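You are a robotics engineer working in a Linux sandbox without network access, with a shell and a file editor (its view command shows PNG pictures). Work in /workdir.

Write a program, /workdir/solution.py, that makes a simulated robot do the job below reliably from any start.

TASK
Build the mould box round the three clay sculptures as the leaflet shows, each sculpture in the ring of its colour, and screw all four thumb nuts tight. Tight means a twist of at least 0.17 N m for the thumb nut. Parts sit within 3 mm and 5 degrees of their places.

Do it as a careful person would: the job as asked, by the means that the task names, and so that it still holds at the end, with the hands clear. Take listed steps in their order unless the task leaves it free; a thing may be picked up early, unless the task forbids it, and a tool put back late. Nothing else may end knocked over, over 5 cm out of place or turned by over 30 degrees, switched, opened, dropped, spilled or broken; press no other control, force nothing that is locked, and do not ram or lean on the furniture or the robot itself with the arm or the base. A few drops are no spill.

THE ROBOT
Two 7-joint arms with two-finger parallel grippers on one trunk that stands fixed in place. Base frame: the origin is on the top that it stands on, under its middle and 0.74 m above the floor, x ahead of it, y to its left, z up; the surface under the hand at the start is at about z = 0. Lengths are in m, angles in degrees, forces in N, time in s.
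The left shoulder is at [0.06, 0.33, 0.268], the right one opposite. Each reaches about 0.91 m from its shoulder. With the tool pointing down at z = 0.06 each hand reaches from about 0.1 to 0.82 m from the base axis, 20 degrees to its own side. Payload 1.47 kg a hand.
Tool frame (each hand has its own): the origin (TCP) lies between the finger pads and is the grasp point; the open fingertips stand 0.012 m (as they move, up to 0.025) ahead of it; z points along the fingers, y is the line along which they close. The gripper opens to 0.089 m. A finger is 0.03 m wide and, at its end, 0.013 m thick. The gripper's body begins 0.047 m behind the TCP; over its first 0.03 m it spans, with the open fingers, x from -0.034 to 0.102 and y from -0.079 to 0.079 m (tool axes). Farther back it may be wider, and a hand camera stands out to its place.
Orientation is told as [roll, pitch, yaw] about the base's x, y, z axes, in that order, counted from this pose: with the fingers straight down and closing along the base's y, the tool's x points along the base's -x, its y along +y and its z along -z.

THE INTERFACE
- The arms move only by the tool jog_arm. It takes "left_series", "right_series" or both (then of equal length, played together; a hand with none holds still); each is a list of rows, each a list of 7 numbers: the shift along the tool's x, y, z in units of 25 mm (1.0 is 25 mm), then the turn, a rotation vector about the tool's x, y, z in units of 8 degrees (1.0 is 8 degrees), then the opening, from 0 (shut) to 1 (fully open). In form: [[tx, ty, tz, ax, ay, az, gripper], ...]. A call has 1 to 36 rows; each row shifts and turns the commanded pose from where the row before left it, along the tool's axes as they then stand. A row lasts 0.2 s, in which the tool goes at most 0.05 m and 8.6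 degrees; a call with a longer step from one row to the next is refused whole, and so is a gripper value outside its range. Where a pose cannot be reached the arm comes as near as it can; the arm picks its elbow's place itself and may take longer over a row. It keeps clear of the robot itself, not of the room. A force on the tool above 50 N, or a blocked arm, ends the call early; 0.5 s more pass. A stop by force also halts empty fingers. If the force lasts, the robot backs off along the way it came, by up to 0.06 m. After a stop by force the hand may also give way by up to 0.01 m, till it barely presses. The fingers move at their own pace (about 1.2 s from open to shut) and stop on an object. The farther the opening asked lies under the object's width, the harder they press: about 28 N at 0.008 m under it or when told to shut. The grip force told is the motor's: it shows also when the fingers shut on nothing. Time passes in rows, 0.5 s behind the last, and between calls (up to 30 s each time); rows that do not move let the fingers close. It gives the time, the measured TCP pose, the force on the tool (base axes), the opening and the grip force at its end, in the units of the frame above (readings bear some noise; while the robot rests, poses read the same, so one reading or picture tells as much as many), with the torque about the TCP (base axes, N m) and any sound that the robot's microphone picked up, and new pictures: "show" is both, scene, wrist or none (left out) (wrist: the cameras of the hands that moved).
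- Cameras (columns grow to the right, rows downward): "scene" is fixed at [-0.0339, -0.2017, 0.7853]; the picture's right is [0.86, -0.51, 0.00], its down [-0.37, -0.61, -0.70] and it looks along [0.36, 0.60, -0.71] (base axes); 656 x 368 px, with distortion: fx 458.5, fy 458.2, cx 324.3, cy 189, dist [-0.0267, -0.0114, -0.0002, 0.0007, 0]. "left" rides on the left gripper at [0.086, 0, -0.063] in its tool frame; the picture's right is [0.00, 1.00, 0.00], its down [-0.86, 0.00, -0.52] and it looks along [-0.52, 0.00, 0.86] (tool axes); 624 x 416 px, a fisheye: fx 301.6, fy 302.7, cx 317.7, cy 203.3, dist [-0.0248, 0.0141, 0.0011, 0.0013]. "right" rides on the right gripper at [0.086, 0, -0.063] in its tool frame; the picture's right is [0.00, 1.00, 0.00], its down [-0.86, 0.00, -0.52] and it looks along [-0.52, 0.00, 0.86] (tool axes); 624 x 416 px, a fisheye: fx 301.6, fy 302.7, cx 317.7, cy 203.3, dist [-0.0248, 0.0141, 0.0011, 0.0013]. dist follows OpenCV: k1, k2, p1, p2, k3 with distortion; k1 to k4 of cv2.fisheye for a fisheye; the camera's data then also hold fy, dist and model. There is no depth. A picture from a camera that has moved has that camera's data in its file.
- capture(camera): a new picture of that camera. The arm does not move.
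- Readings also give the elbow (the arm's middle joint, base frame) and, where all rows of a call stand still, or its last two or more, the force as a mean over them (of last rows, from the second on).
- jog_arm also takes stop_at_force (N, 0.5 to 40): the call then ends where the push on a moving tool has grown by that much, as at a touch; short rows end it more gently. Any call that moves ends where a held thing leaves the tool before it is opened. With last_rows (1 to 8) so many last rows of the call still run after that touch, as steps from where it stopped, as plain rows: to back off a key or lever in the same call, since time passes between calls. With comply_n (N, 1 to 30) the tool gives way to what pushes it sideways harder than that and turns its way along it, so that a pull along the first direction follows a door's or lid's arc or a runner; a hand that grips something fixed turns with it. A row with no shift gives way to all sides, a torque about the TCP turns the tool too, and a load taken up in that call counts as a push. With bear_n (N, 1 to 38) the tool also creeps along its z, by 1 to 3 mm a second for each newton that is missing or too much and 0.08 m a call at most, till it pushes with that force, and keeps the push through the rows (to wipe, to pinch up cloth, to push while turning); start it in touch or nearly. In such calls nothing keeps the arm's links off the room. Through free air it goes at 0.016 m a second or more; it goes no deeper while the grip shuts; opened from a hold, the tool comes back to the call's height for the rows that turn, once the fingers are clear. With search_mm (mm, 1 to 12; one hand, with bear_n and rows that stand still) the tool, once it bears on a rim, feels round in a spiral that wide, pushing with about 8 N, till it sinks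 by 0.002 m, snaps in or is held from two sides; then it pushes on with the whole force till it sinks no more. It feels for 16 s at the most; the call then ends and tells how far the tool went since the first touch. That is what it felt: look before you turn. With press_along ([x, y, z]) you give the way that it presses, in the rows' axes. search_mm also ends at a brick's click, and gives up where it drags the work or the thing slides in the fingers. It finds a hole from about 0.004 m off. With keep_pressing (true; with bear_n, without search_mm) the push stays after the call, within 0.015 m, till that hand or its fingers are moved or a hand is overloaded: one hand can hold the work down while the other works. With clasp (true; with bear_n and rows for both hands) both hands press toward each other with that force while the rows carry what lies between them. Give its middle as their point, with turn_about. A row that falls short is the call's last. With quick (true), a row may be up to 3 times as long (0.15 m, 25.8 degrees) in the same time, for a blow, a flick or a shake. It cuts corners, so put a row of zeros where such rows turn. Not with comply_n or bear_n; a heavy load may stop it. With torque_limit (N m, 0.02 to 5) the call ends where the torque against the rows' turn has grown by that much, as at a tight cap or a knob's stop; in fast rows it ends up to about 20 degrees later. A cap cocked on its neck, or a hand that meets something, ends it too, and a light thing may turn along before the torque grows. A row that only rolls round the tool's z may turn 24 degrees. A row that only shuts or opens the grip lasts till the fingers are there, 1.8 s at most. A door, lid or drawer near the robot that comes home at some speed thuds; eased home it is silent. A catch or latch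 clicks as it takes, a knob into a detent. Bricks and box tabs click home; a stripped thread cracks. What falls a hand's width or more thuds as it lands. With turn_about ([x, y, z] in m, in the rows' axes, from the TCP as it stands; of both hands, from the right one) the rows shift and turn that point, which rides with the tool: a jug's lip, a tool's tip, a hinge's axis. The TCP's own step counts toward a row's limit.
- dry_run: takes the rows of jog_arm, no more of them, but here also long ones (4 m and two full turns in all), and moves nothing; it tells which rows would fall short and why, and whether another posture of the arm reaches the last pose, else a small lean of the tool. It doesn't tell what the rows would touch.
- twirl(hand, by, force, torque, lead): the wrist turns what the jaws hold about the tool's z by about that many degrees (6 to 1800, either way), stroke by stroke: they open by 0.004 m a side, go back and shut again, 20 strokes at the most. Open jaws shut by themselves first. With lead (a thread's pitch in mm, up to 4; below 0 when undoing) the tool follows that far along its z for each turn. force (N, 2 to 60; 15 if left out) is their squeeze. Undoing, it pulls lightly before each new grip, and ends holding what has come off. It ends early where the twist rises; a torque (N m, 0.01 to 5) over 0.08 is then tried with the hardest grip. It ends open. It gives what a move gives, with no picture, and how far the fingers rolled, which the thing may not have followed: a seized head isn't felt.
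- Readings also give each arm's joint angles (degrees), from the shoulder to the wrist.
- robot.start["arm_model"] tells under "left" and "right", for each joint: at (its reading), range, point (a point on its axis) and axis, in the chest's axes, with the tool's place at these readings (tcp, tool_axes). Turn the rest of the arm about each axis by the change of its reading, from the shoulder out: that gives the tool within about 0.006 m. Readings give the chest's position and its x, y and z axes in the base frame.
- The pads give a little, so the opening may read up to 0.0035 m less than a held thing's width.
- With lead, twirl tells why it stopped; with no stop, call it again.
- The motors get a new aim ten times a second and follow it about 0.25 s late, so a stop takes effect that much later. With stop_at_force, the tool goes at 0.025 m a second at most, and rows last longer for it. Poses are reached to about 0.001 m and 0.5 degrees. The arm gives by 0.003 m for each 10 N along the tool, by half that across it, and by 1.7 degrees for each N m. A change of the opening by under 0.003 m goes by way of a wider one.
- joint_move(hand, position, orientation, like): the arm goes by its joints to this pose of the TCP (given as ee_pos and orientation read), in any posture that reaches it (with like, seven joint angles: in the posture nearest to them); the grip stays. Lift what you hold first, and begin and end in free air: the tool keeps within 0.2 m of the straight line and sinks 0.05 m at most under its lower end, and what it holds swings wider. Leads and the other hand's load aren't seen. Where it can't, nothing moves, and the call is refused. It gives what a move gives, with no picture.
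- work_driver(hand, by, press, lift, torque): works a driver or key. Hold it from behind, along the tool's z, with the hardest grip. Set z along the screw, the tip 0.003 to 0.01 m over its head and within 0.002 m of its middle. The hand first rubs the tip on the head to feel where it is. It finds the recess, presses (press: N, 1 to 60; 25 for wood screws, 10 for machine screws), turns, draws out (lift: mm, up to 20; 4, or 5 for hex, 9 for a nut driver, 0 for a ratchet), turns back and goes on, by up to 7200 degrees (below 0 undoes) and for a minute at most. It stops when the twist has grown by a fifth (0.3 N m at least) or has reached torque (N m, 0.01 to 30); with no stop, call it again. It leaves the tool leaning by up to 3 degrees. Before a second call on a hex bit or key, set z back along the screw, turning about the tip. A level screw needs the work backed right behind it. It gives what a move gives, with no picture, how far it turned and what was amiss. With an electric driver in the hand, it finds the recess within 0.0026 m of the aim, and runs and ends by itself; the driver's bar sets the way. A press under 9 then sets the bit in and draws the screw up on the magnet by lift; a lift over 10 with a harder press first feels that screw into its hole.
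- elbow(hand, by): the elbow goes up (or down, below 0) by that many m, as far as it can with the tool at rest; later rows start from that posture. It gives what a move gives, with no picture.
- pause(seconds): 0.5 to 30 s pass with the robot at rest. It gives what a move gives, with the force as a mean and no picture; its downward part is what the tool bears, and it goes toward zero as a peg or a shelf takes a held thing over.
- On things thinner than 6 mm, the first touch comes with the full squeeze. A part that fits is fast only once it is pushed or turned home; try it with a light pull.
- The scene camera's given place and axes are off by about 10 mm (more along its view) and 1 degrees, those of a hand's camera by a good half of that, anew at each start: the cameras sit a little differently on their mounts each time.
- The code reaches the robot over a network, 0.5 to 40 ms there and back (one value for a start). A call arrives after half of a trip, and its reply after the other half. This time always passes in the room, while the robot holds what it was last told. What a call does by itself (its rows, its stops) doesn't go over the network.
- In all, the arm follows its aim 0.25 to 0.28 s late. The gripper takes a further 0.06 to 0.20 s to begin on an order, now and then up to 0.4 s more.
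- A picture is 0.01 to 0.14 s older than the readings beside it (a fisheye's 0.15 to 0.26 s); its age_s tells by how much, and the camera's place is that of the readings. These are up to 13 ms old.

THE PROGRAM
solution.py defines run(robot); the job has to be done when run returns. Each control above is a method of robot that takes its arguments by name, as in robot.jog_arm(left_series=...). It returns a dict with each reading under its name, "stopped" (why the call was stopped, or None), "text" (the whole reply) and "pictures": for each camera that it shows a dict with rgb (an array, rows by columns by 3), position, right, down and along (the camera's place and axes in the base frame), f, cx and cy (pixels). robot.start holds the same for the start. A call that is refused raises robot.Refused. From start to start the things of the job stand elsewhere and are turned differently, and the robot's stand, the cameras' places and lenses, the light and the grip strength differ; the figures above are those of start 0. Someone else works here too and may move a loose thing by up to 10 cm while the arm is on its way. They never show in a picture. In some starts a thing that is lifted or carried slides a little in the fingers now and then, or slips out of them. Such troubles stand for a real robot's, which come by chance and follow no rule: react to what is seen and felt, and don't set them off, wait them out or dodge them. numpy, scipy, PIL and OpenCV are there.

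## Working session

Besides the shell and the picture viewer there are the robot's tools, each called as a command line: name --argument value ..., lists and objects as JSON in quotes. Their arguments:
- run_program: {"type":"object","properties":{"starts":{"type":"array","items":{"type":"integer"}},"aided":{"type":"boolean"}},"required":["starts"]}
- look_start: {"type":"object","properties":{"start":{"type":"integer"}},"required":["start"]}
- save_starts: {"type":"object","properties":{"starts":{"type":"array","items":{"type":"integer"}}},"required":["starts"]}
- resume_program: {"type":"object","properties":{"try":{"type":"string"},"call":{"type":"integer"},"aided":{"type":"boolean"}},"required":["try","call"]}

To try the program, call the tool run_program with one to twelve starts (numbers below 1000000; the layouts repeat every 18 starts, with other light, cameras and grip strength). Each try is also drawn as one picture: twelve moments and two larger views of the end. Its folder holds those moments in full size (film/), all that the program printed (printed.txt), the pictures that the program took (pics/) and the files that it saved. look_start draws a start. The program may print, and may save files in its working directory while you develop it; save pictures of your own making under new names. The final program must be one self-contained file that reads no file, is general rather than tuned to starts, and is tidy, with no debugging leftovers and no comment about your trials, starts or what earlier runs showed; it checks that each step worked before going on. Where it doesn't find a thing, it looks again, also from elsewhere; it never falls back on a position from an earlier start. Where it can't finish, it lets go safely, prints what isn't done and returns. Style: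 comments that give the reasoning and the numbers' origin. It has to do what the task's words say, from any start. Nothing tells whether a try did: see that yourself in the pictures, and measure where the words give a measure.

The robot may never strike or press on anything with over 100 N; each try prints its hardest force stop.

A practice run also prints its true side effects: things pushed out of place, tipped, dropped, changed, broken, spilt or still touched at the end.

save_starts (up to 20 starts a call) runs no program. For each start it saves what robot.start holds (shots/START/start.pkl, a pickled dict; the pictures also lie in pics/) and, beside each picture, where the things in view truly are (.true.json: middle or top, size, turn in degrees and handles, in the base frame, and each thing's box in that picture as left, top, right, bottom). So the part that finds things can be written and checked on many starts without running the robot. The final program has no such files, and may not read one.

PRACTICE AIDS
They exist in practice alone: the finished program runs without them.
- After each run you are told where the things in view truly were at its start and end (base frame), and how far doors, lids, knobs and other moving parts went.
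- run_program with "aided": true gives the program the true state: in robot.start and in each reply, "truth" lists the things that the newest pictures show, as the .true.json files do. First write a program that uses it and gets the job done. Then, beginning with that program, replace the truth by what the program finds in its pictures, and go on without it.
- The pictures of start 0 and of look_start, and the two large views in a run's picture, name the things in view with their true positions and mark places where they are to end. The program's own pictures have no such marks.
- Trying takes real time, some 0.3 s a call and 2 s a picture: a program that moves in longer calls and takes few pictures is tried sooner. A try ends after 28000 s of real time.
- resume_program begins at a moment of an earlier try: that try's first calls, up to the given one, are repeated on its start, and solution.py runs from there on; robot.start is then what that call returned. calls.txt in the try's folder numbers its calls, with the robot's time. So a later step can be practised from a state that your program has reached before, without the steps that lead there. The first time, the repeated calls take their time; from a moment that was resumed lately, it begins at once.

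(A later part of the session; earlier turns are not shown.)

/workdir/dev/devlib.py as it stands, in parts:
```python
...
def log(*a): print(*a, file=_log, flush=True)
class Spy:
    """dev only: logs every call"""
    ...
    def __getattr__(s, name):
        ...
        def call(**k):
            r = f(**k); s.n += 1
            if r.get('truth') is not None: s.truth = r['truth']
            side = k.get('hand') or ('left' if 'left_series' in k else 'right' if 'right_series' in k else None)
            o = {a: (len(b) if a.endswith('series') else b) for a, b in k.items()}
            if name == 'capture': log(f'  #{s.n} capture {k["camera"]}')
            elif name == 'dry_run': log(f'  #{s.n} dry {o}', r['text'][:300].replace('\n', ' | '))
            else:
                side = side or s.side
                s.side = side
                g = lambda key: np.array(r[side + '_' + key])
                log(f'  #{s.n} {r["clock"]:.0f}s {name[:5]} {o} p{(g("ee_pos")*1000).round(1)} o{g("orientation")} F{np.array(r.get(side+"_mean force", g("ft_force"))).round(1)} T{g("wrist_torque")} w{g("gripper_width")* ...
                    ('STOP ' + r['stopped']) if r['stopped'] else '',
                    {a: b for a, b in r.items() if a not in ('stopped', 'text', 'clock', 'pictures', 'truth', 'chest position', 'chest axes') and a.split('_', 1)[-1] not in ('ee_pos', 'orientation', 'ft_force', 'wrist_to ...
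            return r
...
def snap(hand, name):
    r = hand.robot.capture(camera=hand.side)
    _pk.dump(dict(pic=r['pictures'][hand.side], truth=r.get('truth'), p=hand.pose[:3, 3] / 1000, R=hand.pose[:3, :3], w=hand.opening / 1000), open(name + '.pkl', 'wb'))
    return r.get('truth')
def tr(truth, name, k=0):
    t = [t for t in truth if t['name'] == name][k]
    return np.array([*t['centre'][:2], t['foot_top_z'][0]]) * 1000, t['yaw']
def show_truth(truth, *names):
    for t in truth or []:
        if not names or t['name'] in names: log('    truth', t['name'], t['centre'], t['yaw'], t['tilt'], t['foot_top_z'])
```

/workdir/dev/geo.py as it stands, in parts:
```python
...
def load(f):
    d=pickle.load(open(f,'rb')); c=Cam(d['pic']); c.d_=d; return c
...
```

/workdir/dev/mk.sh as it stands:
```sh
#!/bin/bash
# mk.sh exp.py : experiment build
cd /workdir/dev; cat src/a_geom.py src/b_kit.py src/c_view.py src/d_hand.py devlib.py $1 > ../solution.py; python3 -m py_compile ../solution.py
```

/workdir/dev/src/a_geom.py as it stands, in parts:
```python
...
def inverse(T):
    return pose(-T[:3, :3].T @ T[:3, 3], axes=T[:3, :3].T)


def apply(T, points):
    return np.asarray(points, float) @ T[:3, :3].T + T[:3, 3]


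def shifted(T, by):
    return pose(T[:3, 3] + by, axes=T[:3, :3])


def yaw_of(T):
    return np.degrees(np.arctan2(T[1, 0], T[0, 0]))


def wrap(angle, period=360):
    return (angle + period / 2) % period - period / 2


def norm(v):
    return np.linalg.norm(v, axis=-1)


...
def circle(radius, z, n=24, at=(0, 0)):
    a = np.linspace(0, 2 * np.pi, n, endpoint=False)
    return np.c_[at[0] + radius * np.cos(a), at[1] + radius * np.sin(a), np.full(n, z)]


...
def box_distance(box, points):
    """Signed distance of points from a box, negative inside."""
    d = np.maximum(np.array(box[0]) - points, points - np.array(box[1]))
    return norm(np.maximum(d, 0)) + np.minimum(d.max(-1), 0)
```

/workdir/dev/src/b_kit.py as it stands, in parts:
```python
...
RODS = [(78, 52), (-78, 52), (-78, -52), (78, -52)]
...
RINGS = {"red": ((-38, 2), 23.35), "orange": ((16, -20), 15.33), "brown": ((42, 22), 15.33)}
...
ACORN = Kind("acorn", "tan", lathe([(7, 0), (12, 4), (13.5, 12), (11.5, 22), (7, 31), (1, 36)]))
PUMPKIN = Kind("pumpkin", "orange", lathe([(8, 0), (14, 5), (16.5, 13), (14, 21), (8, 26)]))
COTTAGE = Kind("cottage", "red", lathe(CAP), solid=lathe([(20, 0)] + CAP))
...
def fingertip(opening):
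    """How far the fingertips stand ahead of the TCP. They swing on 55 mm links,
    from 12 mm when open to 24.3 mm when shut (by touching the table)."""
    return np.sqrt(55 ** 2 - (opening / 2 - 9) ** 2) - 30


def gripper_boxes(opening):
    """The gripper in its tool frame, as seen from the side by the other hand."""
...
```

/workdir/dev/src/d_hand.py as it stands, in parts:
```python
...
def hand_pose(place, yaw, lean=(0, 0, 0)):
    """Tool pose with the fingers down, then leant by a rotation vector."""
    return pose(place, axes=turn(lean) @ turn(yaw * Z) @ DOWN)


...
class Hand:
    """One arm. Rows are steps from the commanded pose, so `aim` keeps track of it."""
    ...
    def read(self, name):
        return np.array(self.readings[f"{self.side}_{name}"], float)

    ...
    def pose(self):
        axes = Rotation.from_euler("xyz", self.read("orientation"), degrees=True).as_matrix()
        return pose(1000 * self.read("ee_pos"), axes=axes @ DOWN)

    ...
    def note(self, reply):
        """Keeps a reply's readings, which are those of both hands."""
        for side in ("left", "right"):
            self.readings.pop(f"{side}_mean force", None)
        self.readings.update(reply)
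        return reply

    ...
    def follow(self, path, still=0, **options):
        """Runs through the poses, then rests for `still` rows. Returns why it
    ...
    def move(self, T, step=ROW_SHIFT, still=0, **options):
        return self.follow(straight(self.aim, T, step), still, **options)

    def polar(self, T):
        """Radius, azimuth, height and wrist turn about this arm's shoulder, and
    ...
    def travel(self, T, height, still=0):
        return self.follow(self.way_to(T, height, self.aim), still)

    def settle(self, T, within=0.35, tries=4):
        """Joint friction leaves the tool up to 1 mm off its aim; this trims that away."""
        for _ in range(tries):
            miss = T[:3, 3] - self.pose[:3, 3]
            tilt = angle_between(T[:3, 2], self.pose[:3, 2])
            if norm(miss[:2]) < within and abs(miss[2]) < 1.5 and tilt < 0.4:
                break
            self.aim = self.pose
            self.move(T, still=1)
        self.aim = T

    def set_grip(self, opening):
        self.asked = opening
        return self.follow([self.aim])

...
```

View /workdir/runs/009_start1/film.png

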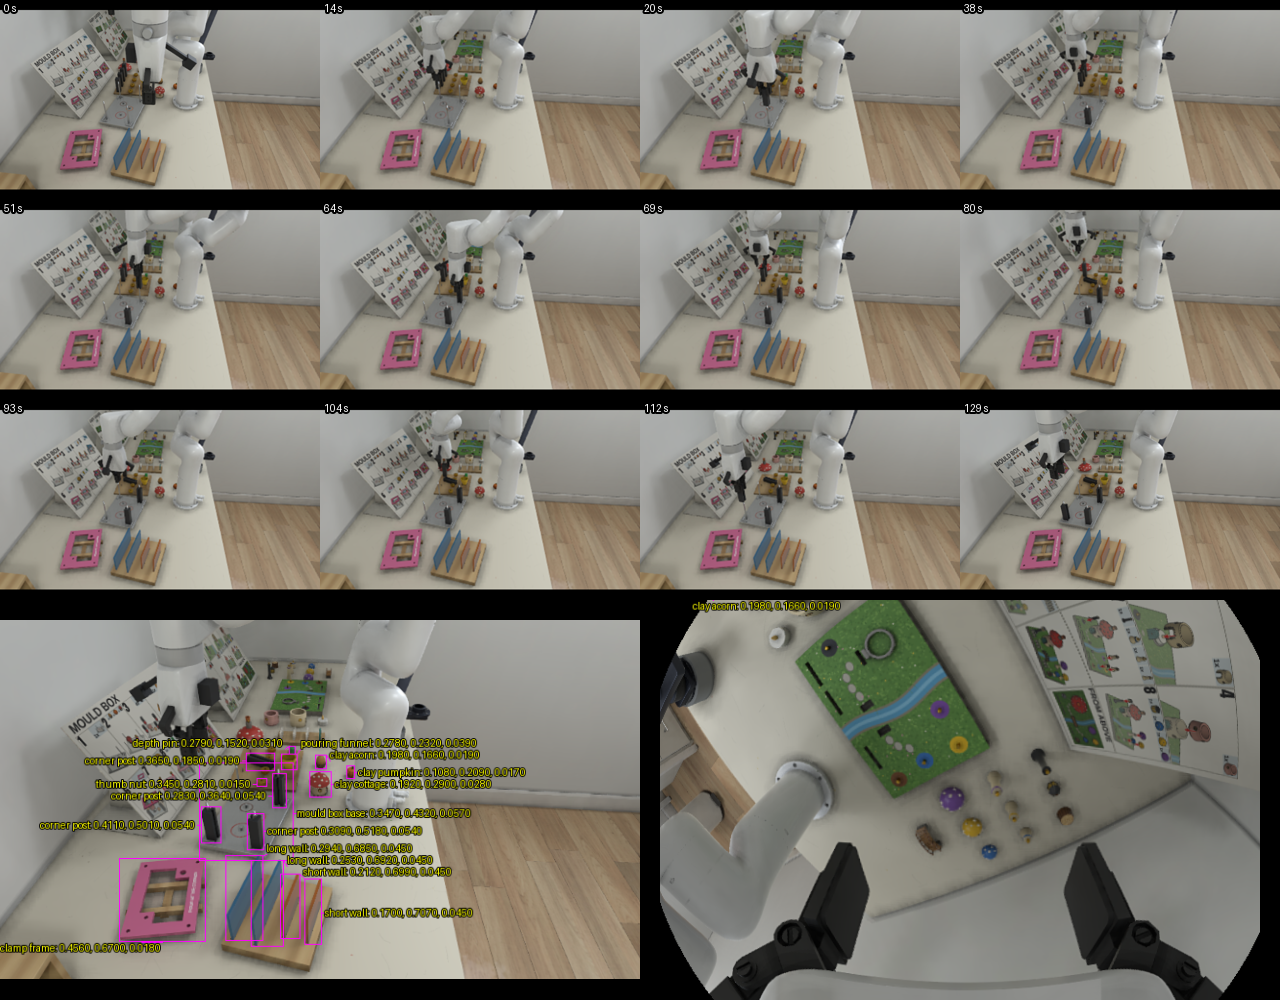

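```bash
cd /workdir/dev; python3 - <<'EOF'
s=open('devlib.py').read()
s=s.replace("""'elbow', 'mean force')} or '')""","""'elbow', 'mean force') and 'joints allow' not in a and not a.startswith('stopped in')} or '')""")
s=s.replace("('STOP ' + r['stopped']) if","('STOP ' + r['stopped'].split('; the comm')[0].replace('the force on the tool changed by as much as was asked','force')) if")
s=s.replace("o = {a: (len(b) if a.endswith('series') else b) for a, b in k.items()}","o = ' '.join((f'{a[0].upper()}{len(b)}' if a.endswith('series') else f'{a[:6]}={b}') for a, b in k.items())")
open('devlib.py','w').write(s)
s=open('src/d_hand.py').read()
a=s.index('    def settle'); b=s.index('    def set_grip')
s=s[:a]+'''    def settle(self, T, point=(0, 0, 0), within=0.5, tries=3):
        """Joint friction leaves the tool up to 1 mm off its aim; this trims
        that away for a point given in the tool frame."""
        for _ in range(tries):
            miss = apply(T, point) - apply(self.pose, point)
            if norm(miss[:2]) < within and abs(miss[2]) < 1.5:
                break
            self.move(shifted(self.aim, 0.8 * miss), still=1)

'''+s[b:]
open('src/d_hand.py','w').write(s)
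EOF
cat > e3.py <<'EOF'
def clearance(T, opening, pts):
    q = apply(inverse(T), pts)
    return min(box_distance(((b[0][0], b[0][1], -400), b[1]), q).min() for b in gripper_boxes(opening))
def run(robot):
    robot = Spy(robot); rd = dict(robot.start)
    L, R = Hand(robot, 'left', rd), Hand(robot, 'right', rd)
    R.travel(hand_pose((400, -350, 350), -120), 300)
    L.travel(hand_pose((380, 450, 380), -170), 300, still=2)
    tru = snap(L, 'over'); first = list(tru)
    B = [None]
    def base(t):
        try: p, y = tr(t, 'mould box base'); B[0] = pose((p[0], p[1], 0), y)
        except IndexError: pass
    base(tru)
    placed = []
    def obstacles():
        return np.vstack([apply(B[0], [(x, y, z) for x, y in RODS for z in range(20, 115, 5)]), circle(72, 100, 40, (60, 330)), circle(72, 200, 40, (60, 330))] + placed)
    def nearest(t, name, p):
        c = [x for x in t if x['name'] == name]
        if not c: return None
        x = min(c, key=lambda x: norm(np.array(x['centre'][:2]) * 1000 - p[:2]))
        return x
    def carry(H, name, p, y, gz, opening, gyaws, goals, lead, width, offset=(0, 0, 0), release=None, squeeze=0, on_base=True, height=215):
        best = None
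        for g in gyaws:
            G = hand_pose(apply(pose(p, y), np.array(offset) + (0, 0, gz + fingertip(width))), y + g)
            for goal in goals:
                P = (B[0] if on_base else np.eye(4)) @ goal @ inverse(pose(p, y)) @ G
                cl = clearance(P, opening, obstacles()) if 'clay' in name else 20
                cost = abs(H.polar(G)[3] + 180) + abs(H.polar(P)[3] + 180) + (500 if G[0, 0] > 0.5 and p[0] > 370 else 0) + 30 * max(0, 12 - cl) + 10 * max(0, 185 - H.polar(P)[0])
                if best is None or cost < best[0]: best = (cost, G, goal, P, cl)
        _, G, goal, P, cl = best
        log('CARRY', name, H.polar(G)[:4], H.polar(P)[:4], cl)
        H.asked = opening
        H.travel(shifted(G, 50 * Z), 170, still=2)
        x = nearest(snap(H, name + 'pre'), name, p)
        if x and name != 'thumb nut':
            d = np.r_[np.array(x['centre'][:2]) * 1000 - p[:2], 0]
            if norm(d) > 2:
                log('MOVED', name, d, x['yaw'] - y)
                new = pose(p + d, x['yaw']); G = new @ inverse(pose(p, y)) @ G; p, y = p + d, x['yaw']; H.move(shifted(G, 50 * Z), still=2)
        if H.move(G, step=10, stop_at_force=6, still=1): log('BLOCKED'); H.move(shifted(G, 50 * Z)); return None
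        H.settle(G)
        H.set_grip(squeeze); held = inverse(H.pose) @ pose(p, y)
        st = H.move(shifted(G, 25 * Z), step=5, still=2)
        A = shifted((B[0] if on_base else np.eye(4)) @ goal @ inverse(held), (lead + 14) * Z)
        st = st or H.travel(A, height, still=3)
        t = snap(H, name + str(robot.n)); base(t)
        if st or H.opening < 2:
            log('LOST', name); show_truth(t, name); show_truth(robot.capture(camera='scene')['truth'], name); H.set_grip(60); return None
        exp = H.pose @ held
        x = nearest(t, name, exp[:3, 3])
        if x and name != 'thumb nut':
            d = np.array([*x['centre'][:2], x['foot_top_z'][0]]) * 1000 - exp[:3, 3]
            log('INHAND', name, d, x['tilt'], wrap(x['yaw'] - yaw_of(exp)), 'SLID' if norm(d) > 2.5 else '')
            if norm(d) > 1.5: held = inverse(H.pose) @ shifted(exp, d)
        P = (B[0] if on_base else np.eye(4)) @ goal @ inverse(held)
        H.move(shifted(P, (lead + 3) * Z), step=5, still=1); H.settle(shifted(P, (lead + 3) * Z), held[:3, 3])
        for i in range(5):
            st = H.move(shifted(H.aim, (P[2, 3] - 3 - H.aim[2, 3]) * Z), step=4, stop_at_force=6, still=2)
            miss = H.pose[2, 3] - P[2, 3]
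            if miss < 1.5 or (name == 'thumb nut' and miss < lead - 2): break
            F = H.force
            if miss < lead - 8 and norm(F[:2]) > 2: H.move(shifted(H.aim, 0.2 * F * (1, 1, 0)), still=1)
            else: H.follow([H.aim], still=2, bear_n=8, search_mm=4)
        log('DEPTH', name, H.pose[:3, 3] - P[:3, 3], i)
        if name == 'thumb nut':
            for i in range(4):
                r = H.note(robot.twirl(hand=H.side, by=1800, force=20, torque=0.25, lead=1.0)); log('   ', r['text'].split('\n')[-3:])
                H.aim = H.pose; H.asked = H.opening
                if r['stopped']: break
        H.set_grip(release or opening); H.move(shifted(H.aim, max(30, 180 - H.aim[2, 3]) * Z), still=2)
        t = snap(H, name + 'done' + str(robot.n)); base(t)
        x = nearest(t, name, (B[0] @ goal)[:3, 3] if on_base else goal[:3, 3])
        if x: log('RESULT', name, apply(inverse(B[0]), np.array([*x['centre'][:2], x['foot_top_z'][0]]) * 1000) - goal[:3, 3] if on_base else x['centre'], x['tilt'], wrap(x['yaw'] - yaw_of(B[0] @ goal)))
        return x
    scene = robot.start['truth'] + first
    def T(name, k=0):
        for t in (first, robot.start['truth']):
            c = [x for x in t if x['name'] == name]
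            if len(c) >= {'corner post': 4, 'short wall': 2, 'long wall': 2}.get(name, 1): return tr(t, name, k)
        return tr(robot.capture(camera='scene')['truth'], name, k)
    for name, ring, gz, w, kind in (('clay acorn', 'brown', 6, 27, ACORN), ('clay pumpkin', 'orange', 6, 33, PUMPKIN), ('clay cottage', 'red', 22, 52, COTTAGE)):
        p, y = T(name)
        if norm(p[:2] - (60, 330)) < 195:
            L.travel(hand_pose((200, 720, 330), -110), 300)
            x = carry(R, name, p, y, gz, w + 16, np.arange(0, 360, 15), [pose((170, 60, 0), a) for a in range(0, 360, 45)], 0, w, on_base=False, height=110)
            R.travel(hand_pose((400, -350, 350), -120), 200)
            if x is None: continue
            p, y = np.r_[np.array(x['centre'][:2]) * 1000, 0], x['yaw']
        carry(L, name, p, y, gz, w + 12, np.arange(0, 360, 15), [pose((*RINGS[ring][0], 14), a) for a in range(0, 360, 15)], 10, w, height=175)
        placed.append(apply(B[0] @ pose((*RINGS[ring][0], 14)), kind.solid))
    for k, (rod, extra) in enumerate([((-78, -52), 0), ((78, -52), 90), ((78, 52), 180), ((-78, 52), -90)]):
        carry(L, 'corner post', *T('corner post', k), 52, 36, (0, 90, 180, 270), [pose((*rod, 14), extra)], 100, 22, height=225)
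    for name, k, at, a in (('short wall', 0, (-78, 0), 90), ('short wall', 1, (78, 0), 90), ('long wall', 0, (0, 52), 0), ('long wall', 1, (0, -52), 0)):
        carry(L, name, *T(name, k), 60, 24, (0, 180), [pose((*at, 14), a), pose((*at, 14), a + 180)], 80, 5, height=225)
    carry(L, 'clamp frame', *T('clamp frame'), -2, 44, (0, 180), [pose((0, 0, 94))], 20, 24, offset=(0, 52, 0), height=170)
    p, y = T('thumb nut')
    for k, rod in enumerate(RODS):
        carry(L, 'thumb nut', apply(pose(p, y), (57 * k, 0, 0)), y, 2, 38, np.arange(0, 360, 30), [pose((*rod, 102), a) for a in range(0, 360, 30)], 12, 24, height=170)
    carry(L, 'pouring funnel', *T('pouring funnel'), 40, 56, np.arange(0, 360, 30), [pose((52, -26, 84), a) for a in range(0, 360, 30)], 18, 40, height=200)
    carry(L, 'depth pin', *T('depth pin'), 22, 30, np.arange(0, 360, 30), [pose((-52, 26, 84), a) for a in range(0, 360, 30)], 18, 16, height=200)
EOF
./mk.sh e3.py; python3 - <<'EOF'
import json
for s in range(18):
    t=json.load(open(f'/workdir/shots/{s}/pics/000_scene.true.json'))['things']
    b=[x for x in t if x['name']=='mould box base']
    print(s,b[0]['centre'][:2] if b else None,b[0]['yaw'] if b else None,len(t),end=' | ')
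EOF
```

```text
0 [0.265, 0.44] -92.0 16 | 1 [0.346, 0.433] -100.0 16 | 2 [0.268, 0.436] -97.0 16 | 3 [0.292, 0.422] -87.0 16 | 4 [0.318, 0.447] -93.0 16 | 5 [0.252, 0.437] -105.0 16 | 6 [0.286, 0.415] -95.0 16 | 7 [0.31, 0.431] -96.0 16 | 8 [0.307, 0.423] -98.0 16 | 9 [0.268, 0.444] -91.0 16 | 10 [0.311, 0.421] -84.0 16 | 11 [0.308, 0.441] -95.0 16 | 12 [0.326, 0.427] -97.0 16 | 13 [0.329, 0.046] -94.0 16 | 14 [0.342, 0.442] -98.0 16 | 15 [0.306, 0.436] -76.0 16 | 16 [0.327, 0.435] -85.0 16 | 17 [0.269, 0.431] -80.0 16 | 
```

run_program --starts '[4,12,14]' --aided true

```text
start 4: the program ran to its end; ended at 1153 s after 308 calls; force stops 0; side effects: none; picture: runs/010_start4/film.png
truly, at the start (base frame, m): mould box base middle [0.318, 0.447, 0.057], turned -93.0 degrees; clay cottage middle [0.17, 0.371, 0.028], turned -121.0 degrees; clay pumpkin middle [0.222, 0.196, 0.017], turned -121.0 degrees; clay acorn middle [0.137, 0.194, 0.019], turned -51.0 degrees; corner post middle [0.416, 0.277, 0.048], turned -88.0 degrees; corner post middle [0.418, 0.225, 0.048], turned -88.0 degrees; corner post middle [0.42, 0.173, 0.048], turned -88.0 degrees; corner post middle [0.422, 0.121, 0.048], turned -88.0 degrees; short wall middle [0.158, 0.68, 0.045], turned -100.0 degrees; short wall middle [0.199, 0.672, 0.045], turned -100.0 degrees; long wall middle [0.24, 0.665, 0.045], turned -100.0 degrees; long wall middle [0.282, 0.658, 0.045], turned -100.0 degrees; clamp frame middle [0.431, 0.701, 0.018], turned -83.0 degrees; pouring funnel middle [0.288, 0.229, 0.039], turned -88.0 degrees; depth pin middle [0.291, 0.149, 0.031], turned -88.0 degrees; thumb nut middle [0.353, 0.28, 0.015], turned -88.0 degrees
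truly, at the end (base frame, m): mould box base middle [0.312, 0.442, 0.057], turned -98.0 degrees; clay cottage middle [0.17, 0.371, 0.028], turned -121.0 degrees; clay pumpkin middle [0.29, 0.429, 0.031], turned -52.0 degrees; clay acorn middle [0.137, 0.194, 0.019], turned -51.0 degrees; corner post middle [0.27, 0.526, 0.054], turned -100.0 degrees; corner post middle [0.25, 0.372, 0.054], turned -10.0 degrees; corner post middle [0.354, 0.358, 0.054], turned 81.0 degrees; corner post middle [0.451, 0.371, 0.04], turned -144.0 degrees; short wall middle [0.322, 0.519, 0.054], turned 173.0 degrees; short wall middle [0.302, 0.365, 0.054], turned 173.0 degrees; long wall middle [0.384, 0.446, 0.019], turned -134.0 degrees; long wall middle [0.26, 0.449, 0.054], turned -97.0 degrees; clamp frame middle [0.312, 0.443, 0.098], turned -98.0 degrees; pouring funnel middle [0.279, 0.395, 0.109], turned -46.0 degrees; depth pin middle [0.345, 0.491, 0.101], turned -38.0 degrees; thumb nut middle [0.353, 0.358, 0.109], turned -134.0 degrees

start 12: the program ran to its end; ended at 529 s after 273 calls; force stops 1, the hardest at 52 N; side effects: none; picture: runs/010_start12/film.png
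truly, at the start (base frame, m): mould box base middle [0.326, 0.427, 0.057], turned -97.0 degrees; clay cottage middle [0.187, 0.294, 0.028], turned -79.0 degrees; clay pumpkin middle [0.097, 0.211, 0.017], turned -91.0 degrees; clay acorn middle [0.203, 0.096, 0.019], turned -104.0 degrees; corner post middle [0.428, 0.269, 0.048], turned -90.0 degrees; corner post middle [0.427, 0.217, 0.048], turned -90.0 degrees; corner post middle [0.427, 0.165, 0.048], turned -90.0 degrees; corner post middle [0.427, 0.113, 0.048], turned -90.0 degrees; short wall middle [0.113, 0.639, 0.045], turned -66.0 degrees; short wall middle [0.151, 0.656, 0.045], turned -66.0 degrees; long wall middle [0.189, 0.673, 0.045], turned -66.0 degrees; long wall middle [0.227, 0.691, 0.045], turned -66.0 degrees; clamp frame middle [0.386, 0.735, 0.018], turned -82.0 degrees; pouring funnel middle [0.297, 0.227, 0.039], turned -90.0 degrees; depth pin middle [0.297, 0.147, 0.031], turned -90.0 degrees; thumb nut middle [0.365, 0.276, 0.015], turned -90.0 degrees
truly, at the end (base frame, m): mould box base middle [0.299, 0.474, 0.057], turned -89.0 degrees; clay cottage middle [0.187, 0.294, 0.028], turned -79.0 degrees; clay pumpkin middle [0.097, 0.211, 0.017], turned -91.0 degrees; clay acorn middle [0.322, 0.433, 0.033], turned -51.0 degrees; corner post middle [0.247, 0.552, 0.054], turned -85.0 degrees; corner post middle [0.248, 0.396, 0.054], turned -3.0 degrees; corner post middle [0.405, 0.2, 0.019], turned -121.0 degrees; corner post middle [0.436, 0.117, 0.048], turned -106.0 degrees; short wall middle [0.113, 0.639, 0.045], turned -66.0 degrees; short wall middle [0.151, 0.656, 0.045], turned -66.0 degrees; long wall middle [0.396, 0.476, 0.012], turned -92.0 degrees; long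 wall middle [0.248, 0.474, 0.054], turned -90.0 degrees; clamp frame middle [0.299, 0.475, 0.093], turned -89.0 degrees; pouring funnel middle [0.275, 0.422, 0.107], turned -38.0 degrees; depth pin middle [0.535, 0.461, 0.008], turned 96.0 degrees; thumb nut middle [0.342, 0.394, 0.103], turned 169.0 degrees

start 14: the program ran to its end; ended at 714 s after 302 calls; force stops 0; side effects: none; picture: runs/010_start14/film.png
truly, at the start (base frame, m): mould box base middle [0.342, 0.442, 0.057], turned -98.0 degrees; clay cottage middle [0.199, 0.304, 0.028], turned -74.0 degrees; clay pumpkin middle [0.155, 0.16, 0.017], turned -105.0 degrees; clay acorn middle [0.157, 0.083, 0.019], turned -61.0 degrees; corner post middle [0.424, 0.272, 0.048], turned -89.0 degrees; corner post middle [0.425, 0.22, 0.048], turned -89.0 degrees; corner post middle [0.426, 0.168, 0.048], turned -89.0 degrees; corner post middle [0.426, 0.116, 0.048], turned -89.0 degrees; short wall middle [0.178, 0.724, 0.045], turned -95.0 degrees; short wall middle [0.22, 0.721, 0.045], turned -95.0 degrees; long wall middle [0.262, 0.717, 0.045], turned -95.0 degrees; long wall middle [0.304, 0.714, 0.045], turned -95.0 degrees; clamp frame middle [0.465, 0.673, 0.018], turned -94.0 degrees; pouring funnel middle [0.295, 0.228, 0.039], turned -89.0 degrees; depth pin middle [0.296, 0.148, 0.031], turned -89.0 degrees; thumb nut middle [0.361, 0.278, 0.015], turned -89.0 degrees
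truly, at the end (base frame, m): mould box base middle [0.344, 0.442, 0.057], turned -99.0 degrees; clay cottage middle [0.199, 0.304, 0.028], turned -74.0 degrees; clay pumpkin middle [0.17, 0.059, 0.017], turned -90.0 degrees; corner post middle [0.305, 0.528, 0.054], turned -100.0 degrees; corner post middle [0.425, 0.221, 0.048], turned -89.0 degrees; corner post middle [0.383, 0.357, 0.054], turned 78.0 degrees; corner post middle [0.408, 0.511, 0.054], turned 172.0 degrees; short wall middle [0.357, 0.519, 0.054], turned 170.0 degrees; short wall middle [0.334, 0.405, 0.04], turned 174.0 degrees; long wall middle [0.396, 0.434, 0.054], turned -99.0 degrees; long wall middle [0.295, 0.444, 0.054], turned -96.0 degrees; clamp frame middle [0.345, 0.442, 0.098], turned -99.0 degrees; pouring funnel middle [0.295, 0.228, 0.039], turned -89.0 degrees; depth pin middle [0.296, 0.148, 0.031], turned -89.0 degrees; thumb nut middle [0.383, 0.357, 0.109], turned -122.0 degrees; thumb nut middle [0.362, 0.222, 0.015], turned -89.0 degrees
```

```bash
cd /workdir; for s in 4 12 14; do echo == $s; grep -E "^(CARRY|MOVED|BLOCKED|LOST|INHAND|DEPTH|RESULT)|truth" runs/010_start$s/log.txt | cut -c1-150; done
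```

```text
== 4
CARRY clay acorn [ 529.74   81.63   30.82 -192.63] [ 405.34   74.24   30.82 -179.24] 130.75598167360204
LOST clay acorn
    truth clay acorn [0.137, 0.194, 0.019] -51.0 0 [0.0, 0.037]
    truth clay acorn [0.137, 0.194, 0.019] -51.0 0 [0.0, 0.037]
CARRY clay pumpkin [ 210.25  -39.56   30.49 -186.44] [ 258.35   23.29   44.49 -176.29] 16.116596418118412
INHAND clay pumpkin [0.16 0.36 0.5 ] 0 1.2000883195004235 
DEPTH clay pumpkin [ 0.24  0.42 -0.3 ] 0
RESULT clay pumpkin [-0.97  0.76  0.  ] 0 1.0
CARRY clay cottage [ 709.69   81.08   44.31 -172.08] [ 405.34   74.24   44.31 -179.24] 130.755981673602
LOST clay cottage
    truth clay cottage [0.17, 0.371, 0.028] -121.0 0 [0.0, 0.057]
    truth clay cottage [0.17, 0.371, 0.028] -121.0 0 [0.0, 0.057]
CARRY corner post [360.01  -8.45  84.96 -79.55] [ 288.61   43.24   90.96 -136.24] 20
INHAND corner post [-0.35  0.34 -0.1 ] 0 -0.19965047863831842 
DEPTH corner post [-0.46  0.39 -0.2 ] 0
RESULT corner post [-0.38 -0.17  0.  ] 0 0.0
CARRY corner post [ 373.15  -16.33   84.96 -251.67] [ 206.39   11.72   90.96 -194.72] 20
INHAND corner post [0.19 0.24 0.1 ] 0 -2.1266259864205495e-09 
DEPTH corner post [-0.22  0.1   0.3 ] 1
RESULT corner post [-0.17  0.    0.  ] 0 0.0
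CARRY corner post [ 392.8   -23.54   84.96 -244.46] [308.11   6.8   90.96 -99.8 ] 20
INHAND corner post [-0.17  0.72  0.1 ] 0 0.39999999999997726 
DEPTH corner post [ 0.3   0.38 -0.1 ] 0
RESULT corner post [-0.62  0.12  0.  ] 0 0.0
CARRY corner post [418.04 -29.98  84.96 -58.02] [ 368.29   31.47   90.96 -214.47] 20
LOST corner post
    truth corner post [0.27, 0.528, 0.054] -93.0 0 [0.014, 0.094]
    truth corner post [0.262, 0.372, 0.054] -3.0 0 [0.014, 0.094]
    truth corner post [0.366, 0.367, 0.054] 87.0 0 [0.014, 0.094]
    truth corner post [0.451, 0.371, 0.04] -144.0 0 [0.0, 0.08]
    truth corner post [0.27, 0.528, 0.054] -93.0 0 [0.014, 0.094]
    truth corner post [0.262, 0.372, 0.054] -3.0 0 [0.014, 0.094]
    truth corner post [0.366, 0.367, 0.054] 87.0 0 [0.014, 0.094]
    truth corner post [0.451, 0.371, 0.04] -144.0 0 [0.0, 0.08]
CARRY short wall [ 363.58   74.35   89.61 -174.35] [ 326.74   36.64   98.61 -219.64] 20
INHAND short wall [-0.89  0.84  0.2 ] 0 0.09965047491087375 
DEPTH short wall [ 0.71 -0.76  0.2 ] 0
RESULT short wall [-0.1  -0.09  0.  ] 0 0.0
CARRY short wall [ 369.3    67.87   89.61 -167.87] [ 257.03    8.77   98.61 -191.77] 20
INHAND short wall [0.54 0.56 0.4 ] 0 0.09999999999999432 
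DEPTH short wall [-9.54 -0.91 -0.7 ] 1
RESULT short wall [-0.48 -0.9   0.  ] 0 1.0
CARRY long wall [ 380.43   61.74   89.61 -161.74] [ 325.22   19.89   98.61 -115.89] 20
INHAND long wall [ 0.23 -0.6  -0.31] 2 -0.7015463840407676 
DEPTH long wall [ 4.26 19.34 25.4 ] 4
RESULT long wall [-4.6   1.84 -1.  ] 36 -3.0
CARRY long wall [ 396.2    55.9    89.61 -155.9 ] [ 234.23   30.66   98.61 -127.66] 20
MOVED long wall [-3. -1.  0.] 0.0
INHAND long wall [-0.23  0.86 -0.21] 2 0.3069658449801409 
DEPTH long wall [ 1.02 -0.63 -0.2 ] 1
RESULT long wall [ 0.26  0.65 -0.  ] 0 0.0
CARRY clamp frame [ 566.7    41.76   36.92 -124.76] [ 322.87   19.31  116.92 -116.31] 20
INHAND clamp frame [ 0.87  0.03 -8.49] 6 0.6003490676318961 SLID
DEPTH clamp frame [ 0.6  -0.2  -2.59] 0
RESULT clamp frame [ 0.  0. -0.] 0 0.0
CARRY thumb nut [ 297.32   -9.66   34.92 -168.34] [ 296.66    5.68  128.92 -192.68] 20
DEPTH thumb nut [ 0.22 -0.47  4.5 ] 0
RESULT thumb nut [ 0.26 -0.08 -0.  ] 0 -37.0
CARRY thumb nut [ 313.84  -19.91   34.92 -188.09] [ 363.71   30.24  128.92 -187.24] 20
DEPTH thumb nut [1.35 0.44 4.7 ] 0
RESULT thumb nut [156.26  -0.08  -0.  ] 0 -97.0
CARRY thumb nut [ 339.26  -28.88   34.92 -179.12] [ 287.88   42.87  128.92 -169.87] 20
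DEPTH thumb nut [1.47 1.32 3.2 ] 1
RESULT thumb nut [156.26 103.92  -0.  ] 0 -127.0
CARRY thumb nut [ 371.74  -36.44   34.92 -171.56] [ 196.31   12.06  128.92 -169.06] 20
DEPTH thumb nut [0.9  0.84 4.3 ] 0
RESULT thumb nut [ -0.52 104.29   0.  ] 0 -95.99999999999999
CARRY pouring funnel [ 249.42  -23.86   75.89 -184.14] [ 228.33   16.34  147.89 -174.34] 20
INHAND pouring funnel [ 0.14  0.09 -0.4 ] 0 -0.10072481938306055 
DEPTH pouring funnel [ 0.62  0.53 -2.2 ] 1
RESULT pouring funnel [-0.86 -0.14 -2.  ] 0 -8.0
CARRY depth pin [ 293.48  -38.05   58.99 -169.95] [ 326.9    29.3   130.99 -187.3 ] 20
INHAND depth pin [-0.8   0.42  0.2 ] 0 -0.0010732872312360087 
DEPTH depth pin [ 0.1   0.62 -2.2 ] 0
RESULT depth pin [-1.12 -0.14 -2.  ] 0 0.0
== 12
CARRY clay acorn [ 274.37  -58.56   30.82 -180.44] [ 287.65   10.52   44.82 -212.52] 11.008758393330822
INHAND clay acorn [-0.41 -0.64  0.2 ] 0 9.10004363325345 
DEPTH clay acorn [ 0.24 -1.31 -0.3 ] 1
RESULT clay acorn [ 0.59  0.36 -0.  ] 0 9.0
CARRY clay pumpkin [ 542.17   86.08   30.49 -192.08] [ 405.15   74.23   30.49 -179.23] 130.75598167360187
LOST clay pumpkin
    truth clay pumpkin [0.097, 0.211, 0.017] -91.0 0 [0.0, 0.033]
    truth clay pumpkin [0.097, 0.211, 0.017] -91.0 0 [0.0, 0.033]
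CARRY clay cottage [ 636.71   78.49   44.31 -172.49] [ 405.15   74.23   44.31 -179.23] 130.75598167360198
LOST clay cottage
    truth clay cottage [0.187, 0.294, 0.028] -79.0 0 [0.0, 0.057]
    truth clay cottage [0.187, 0.294, 0.028] -79.0 0 [0.0, 0.057]
CARRY corner post [373.14  -9.42  84.96 -80.58] [ 287.14   38.73   90.96 -135.73] 20
INHAND corner post [-0.16  0.01 -0.4 ] 0 -0.10000121846599086 
DEPTH corner post [ 0.5  -0.19  0.1 ] 0
RESULT corner post [ 0.62  1.19 -0.  ] 0 0.0
CARRY corner post [ 384.13  -17.12   84.96 -252.88] [ 206.48    6.9    90.96 -193.9 ] 20
INHAND corner post [-0.57 -0.42  0.  ] 0 0.10000091810252343 
DEPTH corner post [ 0.24  0.03 -0.1 ] 1
RESULT corner post [-0.1   0.11 -0.  ] 0 0.0
CARRY corner post [ 402.52  -24.22   84.96 -245.78] [308.45   2.26  90.96 -99.26] 20
INHAND corner post [ 0.23  0.06 -0.2 ] 0 -0.19982546698622627 
DEPTH corner post [  61.  -177.8   -3. ] 1
RESULT corner post [  -0.1  -103.89   -0.  ] 0 -90.0
CARRY corner post [426.49 -30.6   84.96 -59.4 ] [ 367.36   27.04   90.96 -214.04] 20
LOST corner post
    truth corner post [0.285, 0.509, 0.054] -97.0 0 [0.014, 0.094]
    truth corner post [0.265, 0.355, 0.054] -7.0 0 [0.014, 0.094]
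    truth corner post [0.394, 0.175, 0.024] -115.0 90 [0.008, 0.039]
    truth corner post [0.437, 0.11, 0.048] -105.0 0 [0.008, 0.088]
    truth corner post [0.285, 0.509, 0.054] -97.0 0 [0.014, 0.094]
    truth corner post [0.265, 0.355, 0.054] -7.0 0 [0.014, 0.094]
    truth corner post [0.394, 0.175, 0.024] -115.0 90 [0.008, 0.039]
    truth corner post [0.438, 0.109, 0.048] -105.0 1 [0.008, 0.088]
CARRY short wall [ 313.43   80.25   89.61 -146.25] [ 325.57   32.16   98.61 -219.16] 20
LOST short wall
    truth short wall [0.113, 0.639, 0.045] -66.0 0 [0.005, 0.085]
    truth short wall [0.151, 0.656, 0.045] -66.0 0 [0.005, 0.085]
    truth short wall [0.113, 0.639, 0.045] -66.0 0 [0.005, 0.085]
    truth short wall [0.151, 0.656, 0.045] -66.0 0 [0.005, 0.085]
CARRY short wall [ 338.39   74.38   89.61 -140.38] [ 257.26    4.12   98.61 -191.12] 20
BLOCKED
CARRY long wall [ 366.4    69.37   89.61 -135.37] [ 330.09   15.74   98.61 -112.74] 20
INHAND long wall [ 0.07  0.36 -4.2 ] 0 -1.523085870758223e-07 SLID
DEPTH long wall [ 0.06 -0.04 -0.3 ] 0
RESULT long wall [ -2.  44. -14.] 104 -1.0
CARRY long wall [ 397.71   65.16   89.61 -131.16] [ 236.04   37.56   98.61 -127.56] 20
INHAND long wall [ 0.23 -0.78 -0.5 ] 0 -0.3005260401783403 
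DEPTH long wall [ 0.81 -0.47 -0.  ] 0
RESULT long wall [1. 1. 0.] 0 0.0
CARRY clamp frame [ 558.96   47.5    36.92 -129.5 ] [ 324.73   26.3   116.92 -116.3 ] 20
INHAND clamp frame [ 0.14  0.9  -0.49] 0 -0.20017453381129258 
DEPTH clamp frame [ 0.5  -0.99 -3.5 ] 1
RESULT clamp frame [  0.   0. -14.] 8 0.0
CARRY thumb nut [ 309.86  -10.06   34.92 -169.94] [ 298.47   12.76  128.92 -192.76] 20
DEPTH thumb nut [ 7.5 -0.2 -3.2] 1
RESULT thumb nut [  2.74 -10.4  -15.  ] 89 -102.0
CARRY thumb nut [ 324.7   -20.01   34.92 -189.99] [ 365.49   37.56  128.92 -186.56] 20
BLOCKED
CARRY thumb nut [ 348.34  -28.85   34.92 -181.15] [ 288.68   49.95  128.92 -168.95] 20
LOST thumb nut
    truth thumb nut [0.342, 0.394, 0.103] 169.0 89 [0.087, 0.12]
    truth thumb nut [0.342, 0.394, 0.103] 169.0 89 [0.087, 0.12]
CARRY thumb nut [ 379.15  -36.42   34.92 -173.58] [ 199.36   19.03  128.92 -168.03] 20
DEPTH thumb nut [ 27.33 203.71  -1.3 ] 0
RESULT thumb nut [  2.74  93.6  -15.  ] 89 -162.0
CARRY pouring funnel [ 258.55  -23.5    75.89 -186.5 ] [ 232.73   23.14  147.89 -172.14] 20
MOVED pouring funnel [ 8. -1.  0.] 0.0
INHAND pouring funnel [-0.07 -0.02  0.1 ] 0 0.0001508444845228496 
DEPTH pouring funnel [ 0.85  0.58 -2.6 ] 0
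RESULT pouring funnel [-0.43  1.1  -7.  ] 7 -9.0
CARRY depth pin [ 299.57  -37.68   58.99 -172.32] [ 329.16   36.62  130.99 -185.62] 20
MOVED depth pin [ 9. -1.  0.] -15.0
INHAND depth pin [ 0.8  0.  -0.3] 0 2.0 
DEPTH depth pin [ 63.94 -51.45  -5.5 ] 0
RESULT depth pin [ 69.12 209.74 -85.  ] 90 125.0
== 14
CARRY clay acorn [ 265.36  -68.56   30.82 -187.44] [ 305.46   12.74   44.82 -215.74] 11.008758393330822
INHAND clay acorn [-0.17 -0.64 -0.2 ] 0 0.09997805158872097 
DEPTH clay acorn [ 0.68  0.21 -0.1 ] 0
RESULT clay acorn [0.34 0.11 0.  ] 0 0.0
CARRY clay pumpkin [ 499.12   79.03   30.49 -199.03] [ 405.22   74.25   30.49 -179.25] 130.755981673602
INHAND clay pumpkin [-0.67  0.15 -0.  ] 0 0.0007848663556728752 
DEPTH clay pumpkin [ 0.26 -0.93 -0.2 ] 0
RESULT clay pumpkin [0.17, 0.059, 0.017] 0 98.0
CARRY clay pumpkin [ 292.47  -67.91   30.49 -187.09] [ 278.16   20.84   44.49 -208.84] 11.180339887498999
BLOCKED
CARRY clay cottage [ 649.06   77.63   44.31 -166.63] [ 405.22   74.25   44.31 -179.25] 130.75598167360204
LOST clay cottage
    truth clay cottage [0.199, 0.304, 0.028] -74.0 0 [0.0, 0.057]
    truth clay cottage [0.199, 0.304, 0.028] -74.0 0 [0.0, 0.057]
CARRY corner post [368.59  -9.05  84.96 -79.95] [ 311.22   39.15   90.96 -137.15] 20
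INHAND corner post [0.36 0.33 0.4 ] 0 0.09999954201137484 
DEPTH corner post [ 0.32 -0.08  0.  ] 1
RESULT corner post [-0.47 -0.43  0.  ] 0 0.0
CARRY corner post [ 381.22  -16.77   84.96 -252.23] [ 223.63   10.82   90.96 -198.82] 20
LOST corner post
    truth corner post [0.302, 0.527, 0.054] -98.0 0 [0.014, 0.094]
    truth corner post [0.424, 0.221, 0.073] -89.0 0 [0.033, 0.113]
    truth corner post [0.425, 0.168, 0.048] -89.0 0 [0.008, 0.088]
    truth corner post [0.426, 0.116, 0.048] -89.0 0 [0.008, 0.088]
    truth corner post [0.302, 0.527, 0.054] -98.0 0 [0.014, 0.094]
    truth corner post [0.424, 0.221, 0.073] -89.0 0 [0.033, 0.113]
    truth corner post [0.425, 0.168, 0.048] -89.0 0 [0.008, 0.088]
    truth corner post [0.426, 0.116, 0.048] -89.0 0 [0.008, 0.088]
CARRY corner post [ 400.25  -23.88   84.96 -245.12] [ 324.89    5.04   90.96 -103.04] 20
INHAND corner post [ 0.13 -0.32 -0.5 ] 0 0.19947564231765114 
DEPTH corner post [-1.41 -0.21 -0.1 ] 1
RESULT corner post [ 0.61 -0.56  0.  ] 0 0.0
CARRY corner post [423.97 -30.31  84.96 -58.69] [ 390.84   27.92   90.96 -215.92] 20
INHAND corner post [ 0.92 -0.66 -0.  ] 0 0.19982500819475035 
DEPTH corner post [ 0.01 -0.35  0.2 ] 1
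RESULT corner post [ 1.04 -0.21  0.  ] 0 0.0
CARRY short wall [ 411.29   73.33   89.61 -168.33] [ 350.06   32.92   98.61 -220.92] 20
INHAND short wall [ 0.1   0.33 -0.5 ] 0 -0.10034906549597622 
DEPTH short wall [ 0.04  0.24 -0.2 ] 0
RESULT short wall [0.22 0.18 0.  ] 0 0.0
CARRY short wall [ 422.47   67.75   89.61 -162.75] [ 274.48    7.49   98.61 -195.49] 20
INHAND short wall [-0.74  0.25 -0.2 ] 0 0.1000012184585728 
DEPTH short wall [-8.56  3.88 -0.1 ] 1
RESULT short wall [-35.05 -18.2    0.  ] 90 -20.0
CARRY long wall [ 436.55   62.44   89.61 -157.44] [ 351.17   17.19   98.61 -115.19] 20
INHAND long wall [ 0.17  0.61 -0.6 ] 0 0.09999817231962993 
DEPTH long wall [ 1.19 -0.86 -0.1 ] 0
RESULT long wall [0.55 1.6  0.  ] 0 0.0
CARRY long wall [ 454.96   57.57   89.61 -152.57] [ 260.84   26.95   98.61 -124.95] 20
INHAND long wall [-0.09  0.33  0.1 ] 0 0.09965139249638355 
DEPTH long wall [ 5.1  -5.46 -0.5 ] 2
RESULT long wall [6.68 3.45 0.  ] 1 3.0
CARRY clamp frame [ 569.13   36.61   36.92 -130.61] [ 351.08   17.21  116.92 -116.21] 20
INHAND clamp frame [0.52 0.43 0.08] 0 -0.10069812992855987 
DEPTH clamp frame [ 0.31 -0.06 -0.1 ] 0
RESULT clamp frame [-0.16  0.99  0.  ] 0 0.0
CARRY thumb nut [ 305.46   -9.8    34.92 -169.2 ] [ 324.27    4.75  128.92 -193.75] 20
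DEPTH thumb nut [ 0.06 -0.43  4.3 ] 1
RESULT thumb nut [-0.15 -0.18  0.  ] 0 -22.0
CARRY thumb nut [ 321.06  -19.84   34.92 -189.16] [ 391.82   27.5   128.92 -186.5 ] 20
LOST thumb nut
    truth thumb nut [0.383, 0.357, 0.109] -121.0 0 [0.102, 0.116]
    truth thumb nut [0.383, 0.357, 0.109] -121.0 0 [0.102, 0.116]
CARRY thumb nut [ 345.47  -28.71   34.92 -180.29] [ 314.36   38.84  128.92 -167.84] 20
LOST thumb nut
    truth thumb nut [0.383, 0.357, 0.109] -121.0 0 [0.102, 0.116]
    truth thumb nut [0.383, 0.357, 0.109] -121.0 0 [0.102, 0.116]
CARRY thumb nut [ 376.99  -36.26   34.92 -172.74] [ 224.61   11.06  128.92 -170.06] 20
LOST thumb nut
    truth thumb nut [0.383, 0.357, 0.109] -121.0 0 [0.102, 0.116]
    truth thumb nut [0.383, 0.357, 0.109] -121.0 0 [0.102, 0.116]
CARRY pouring funnel [ 256.18  -23.46   75.89 -185.54] [ 258.42   14.5   147.89 -173.5 ] 20
LOST pouring funnel
    truth pouring funnel [0.295, 0.228, 0.039] -89.0 0 [0.012, 0.066]
    truth pouring funnel [0.295, 0.228, 0.039] -89.0 0 [0.012, 0.066]
CARRY depth pin [ 298.03  -37.64   58.99 -171.36] [ 355.5    26.62  130.99 -185.62] 20
LOST depth pin
    truth depth pin [0.296, 0.148, 0.031] -89.0 0 [0.012, 0.05]
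    truth depth pin [0.296, 0.148, 0.031] -89.0 0 [0.012, 0.05]
```

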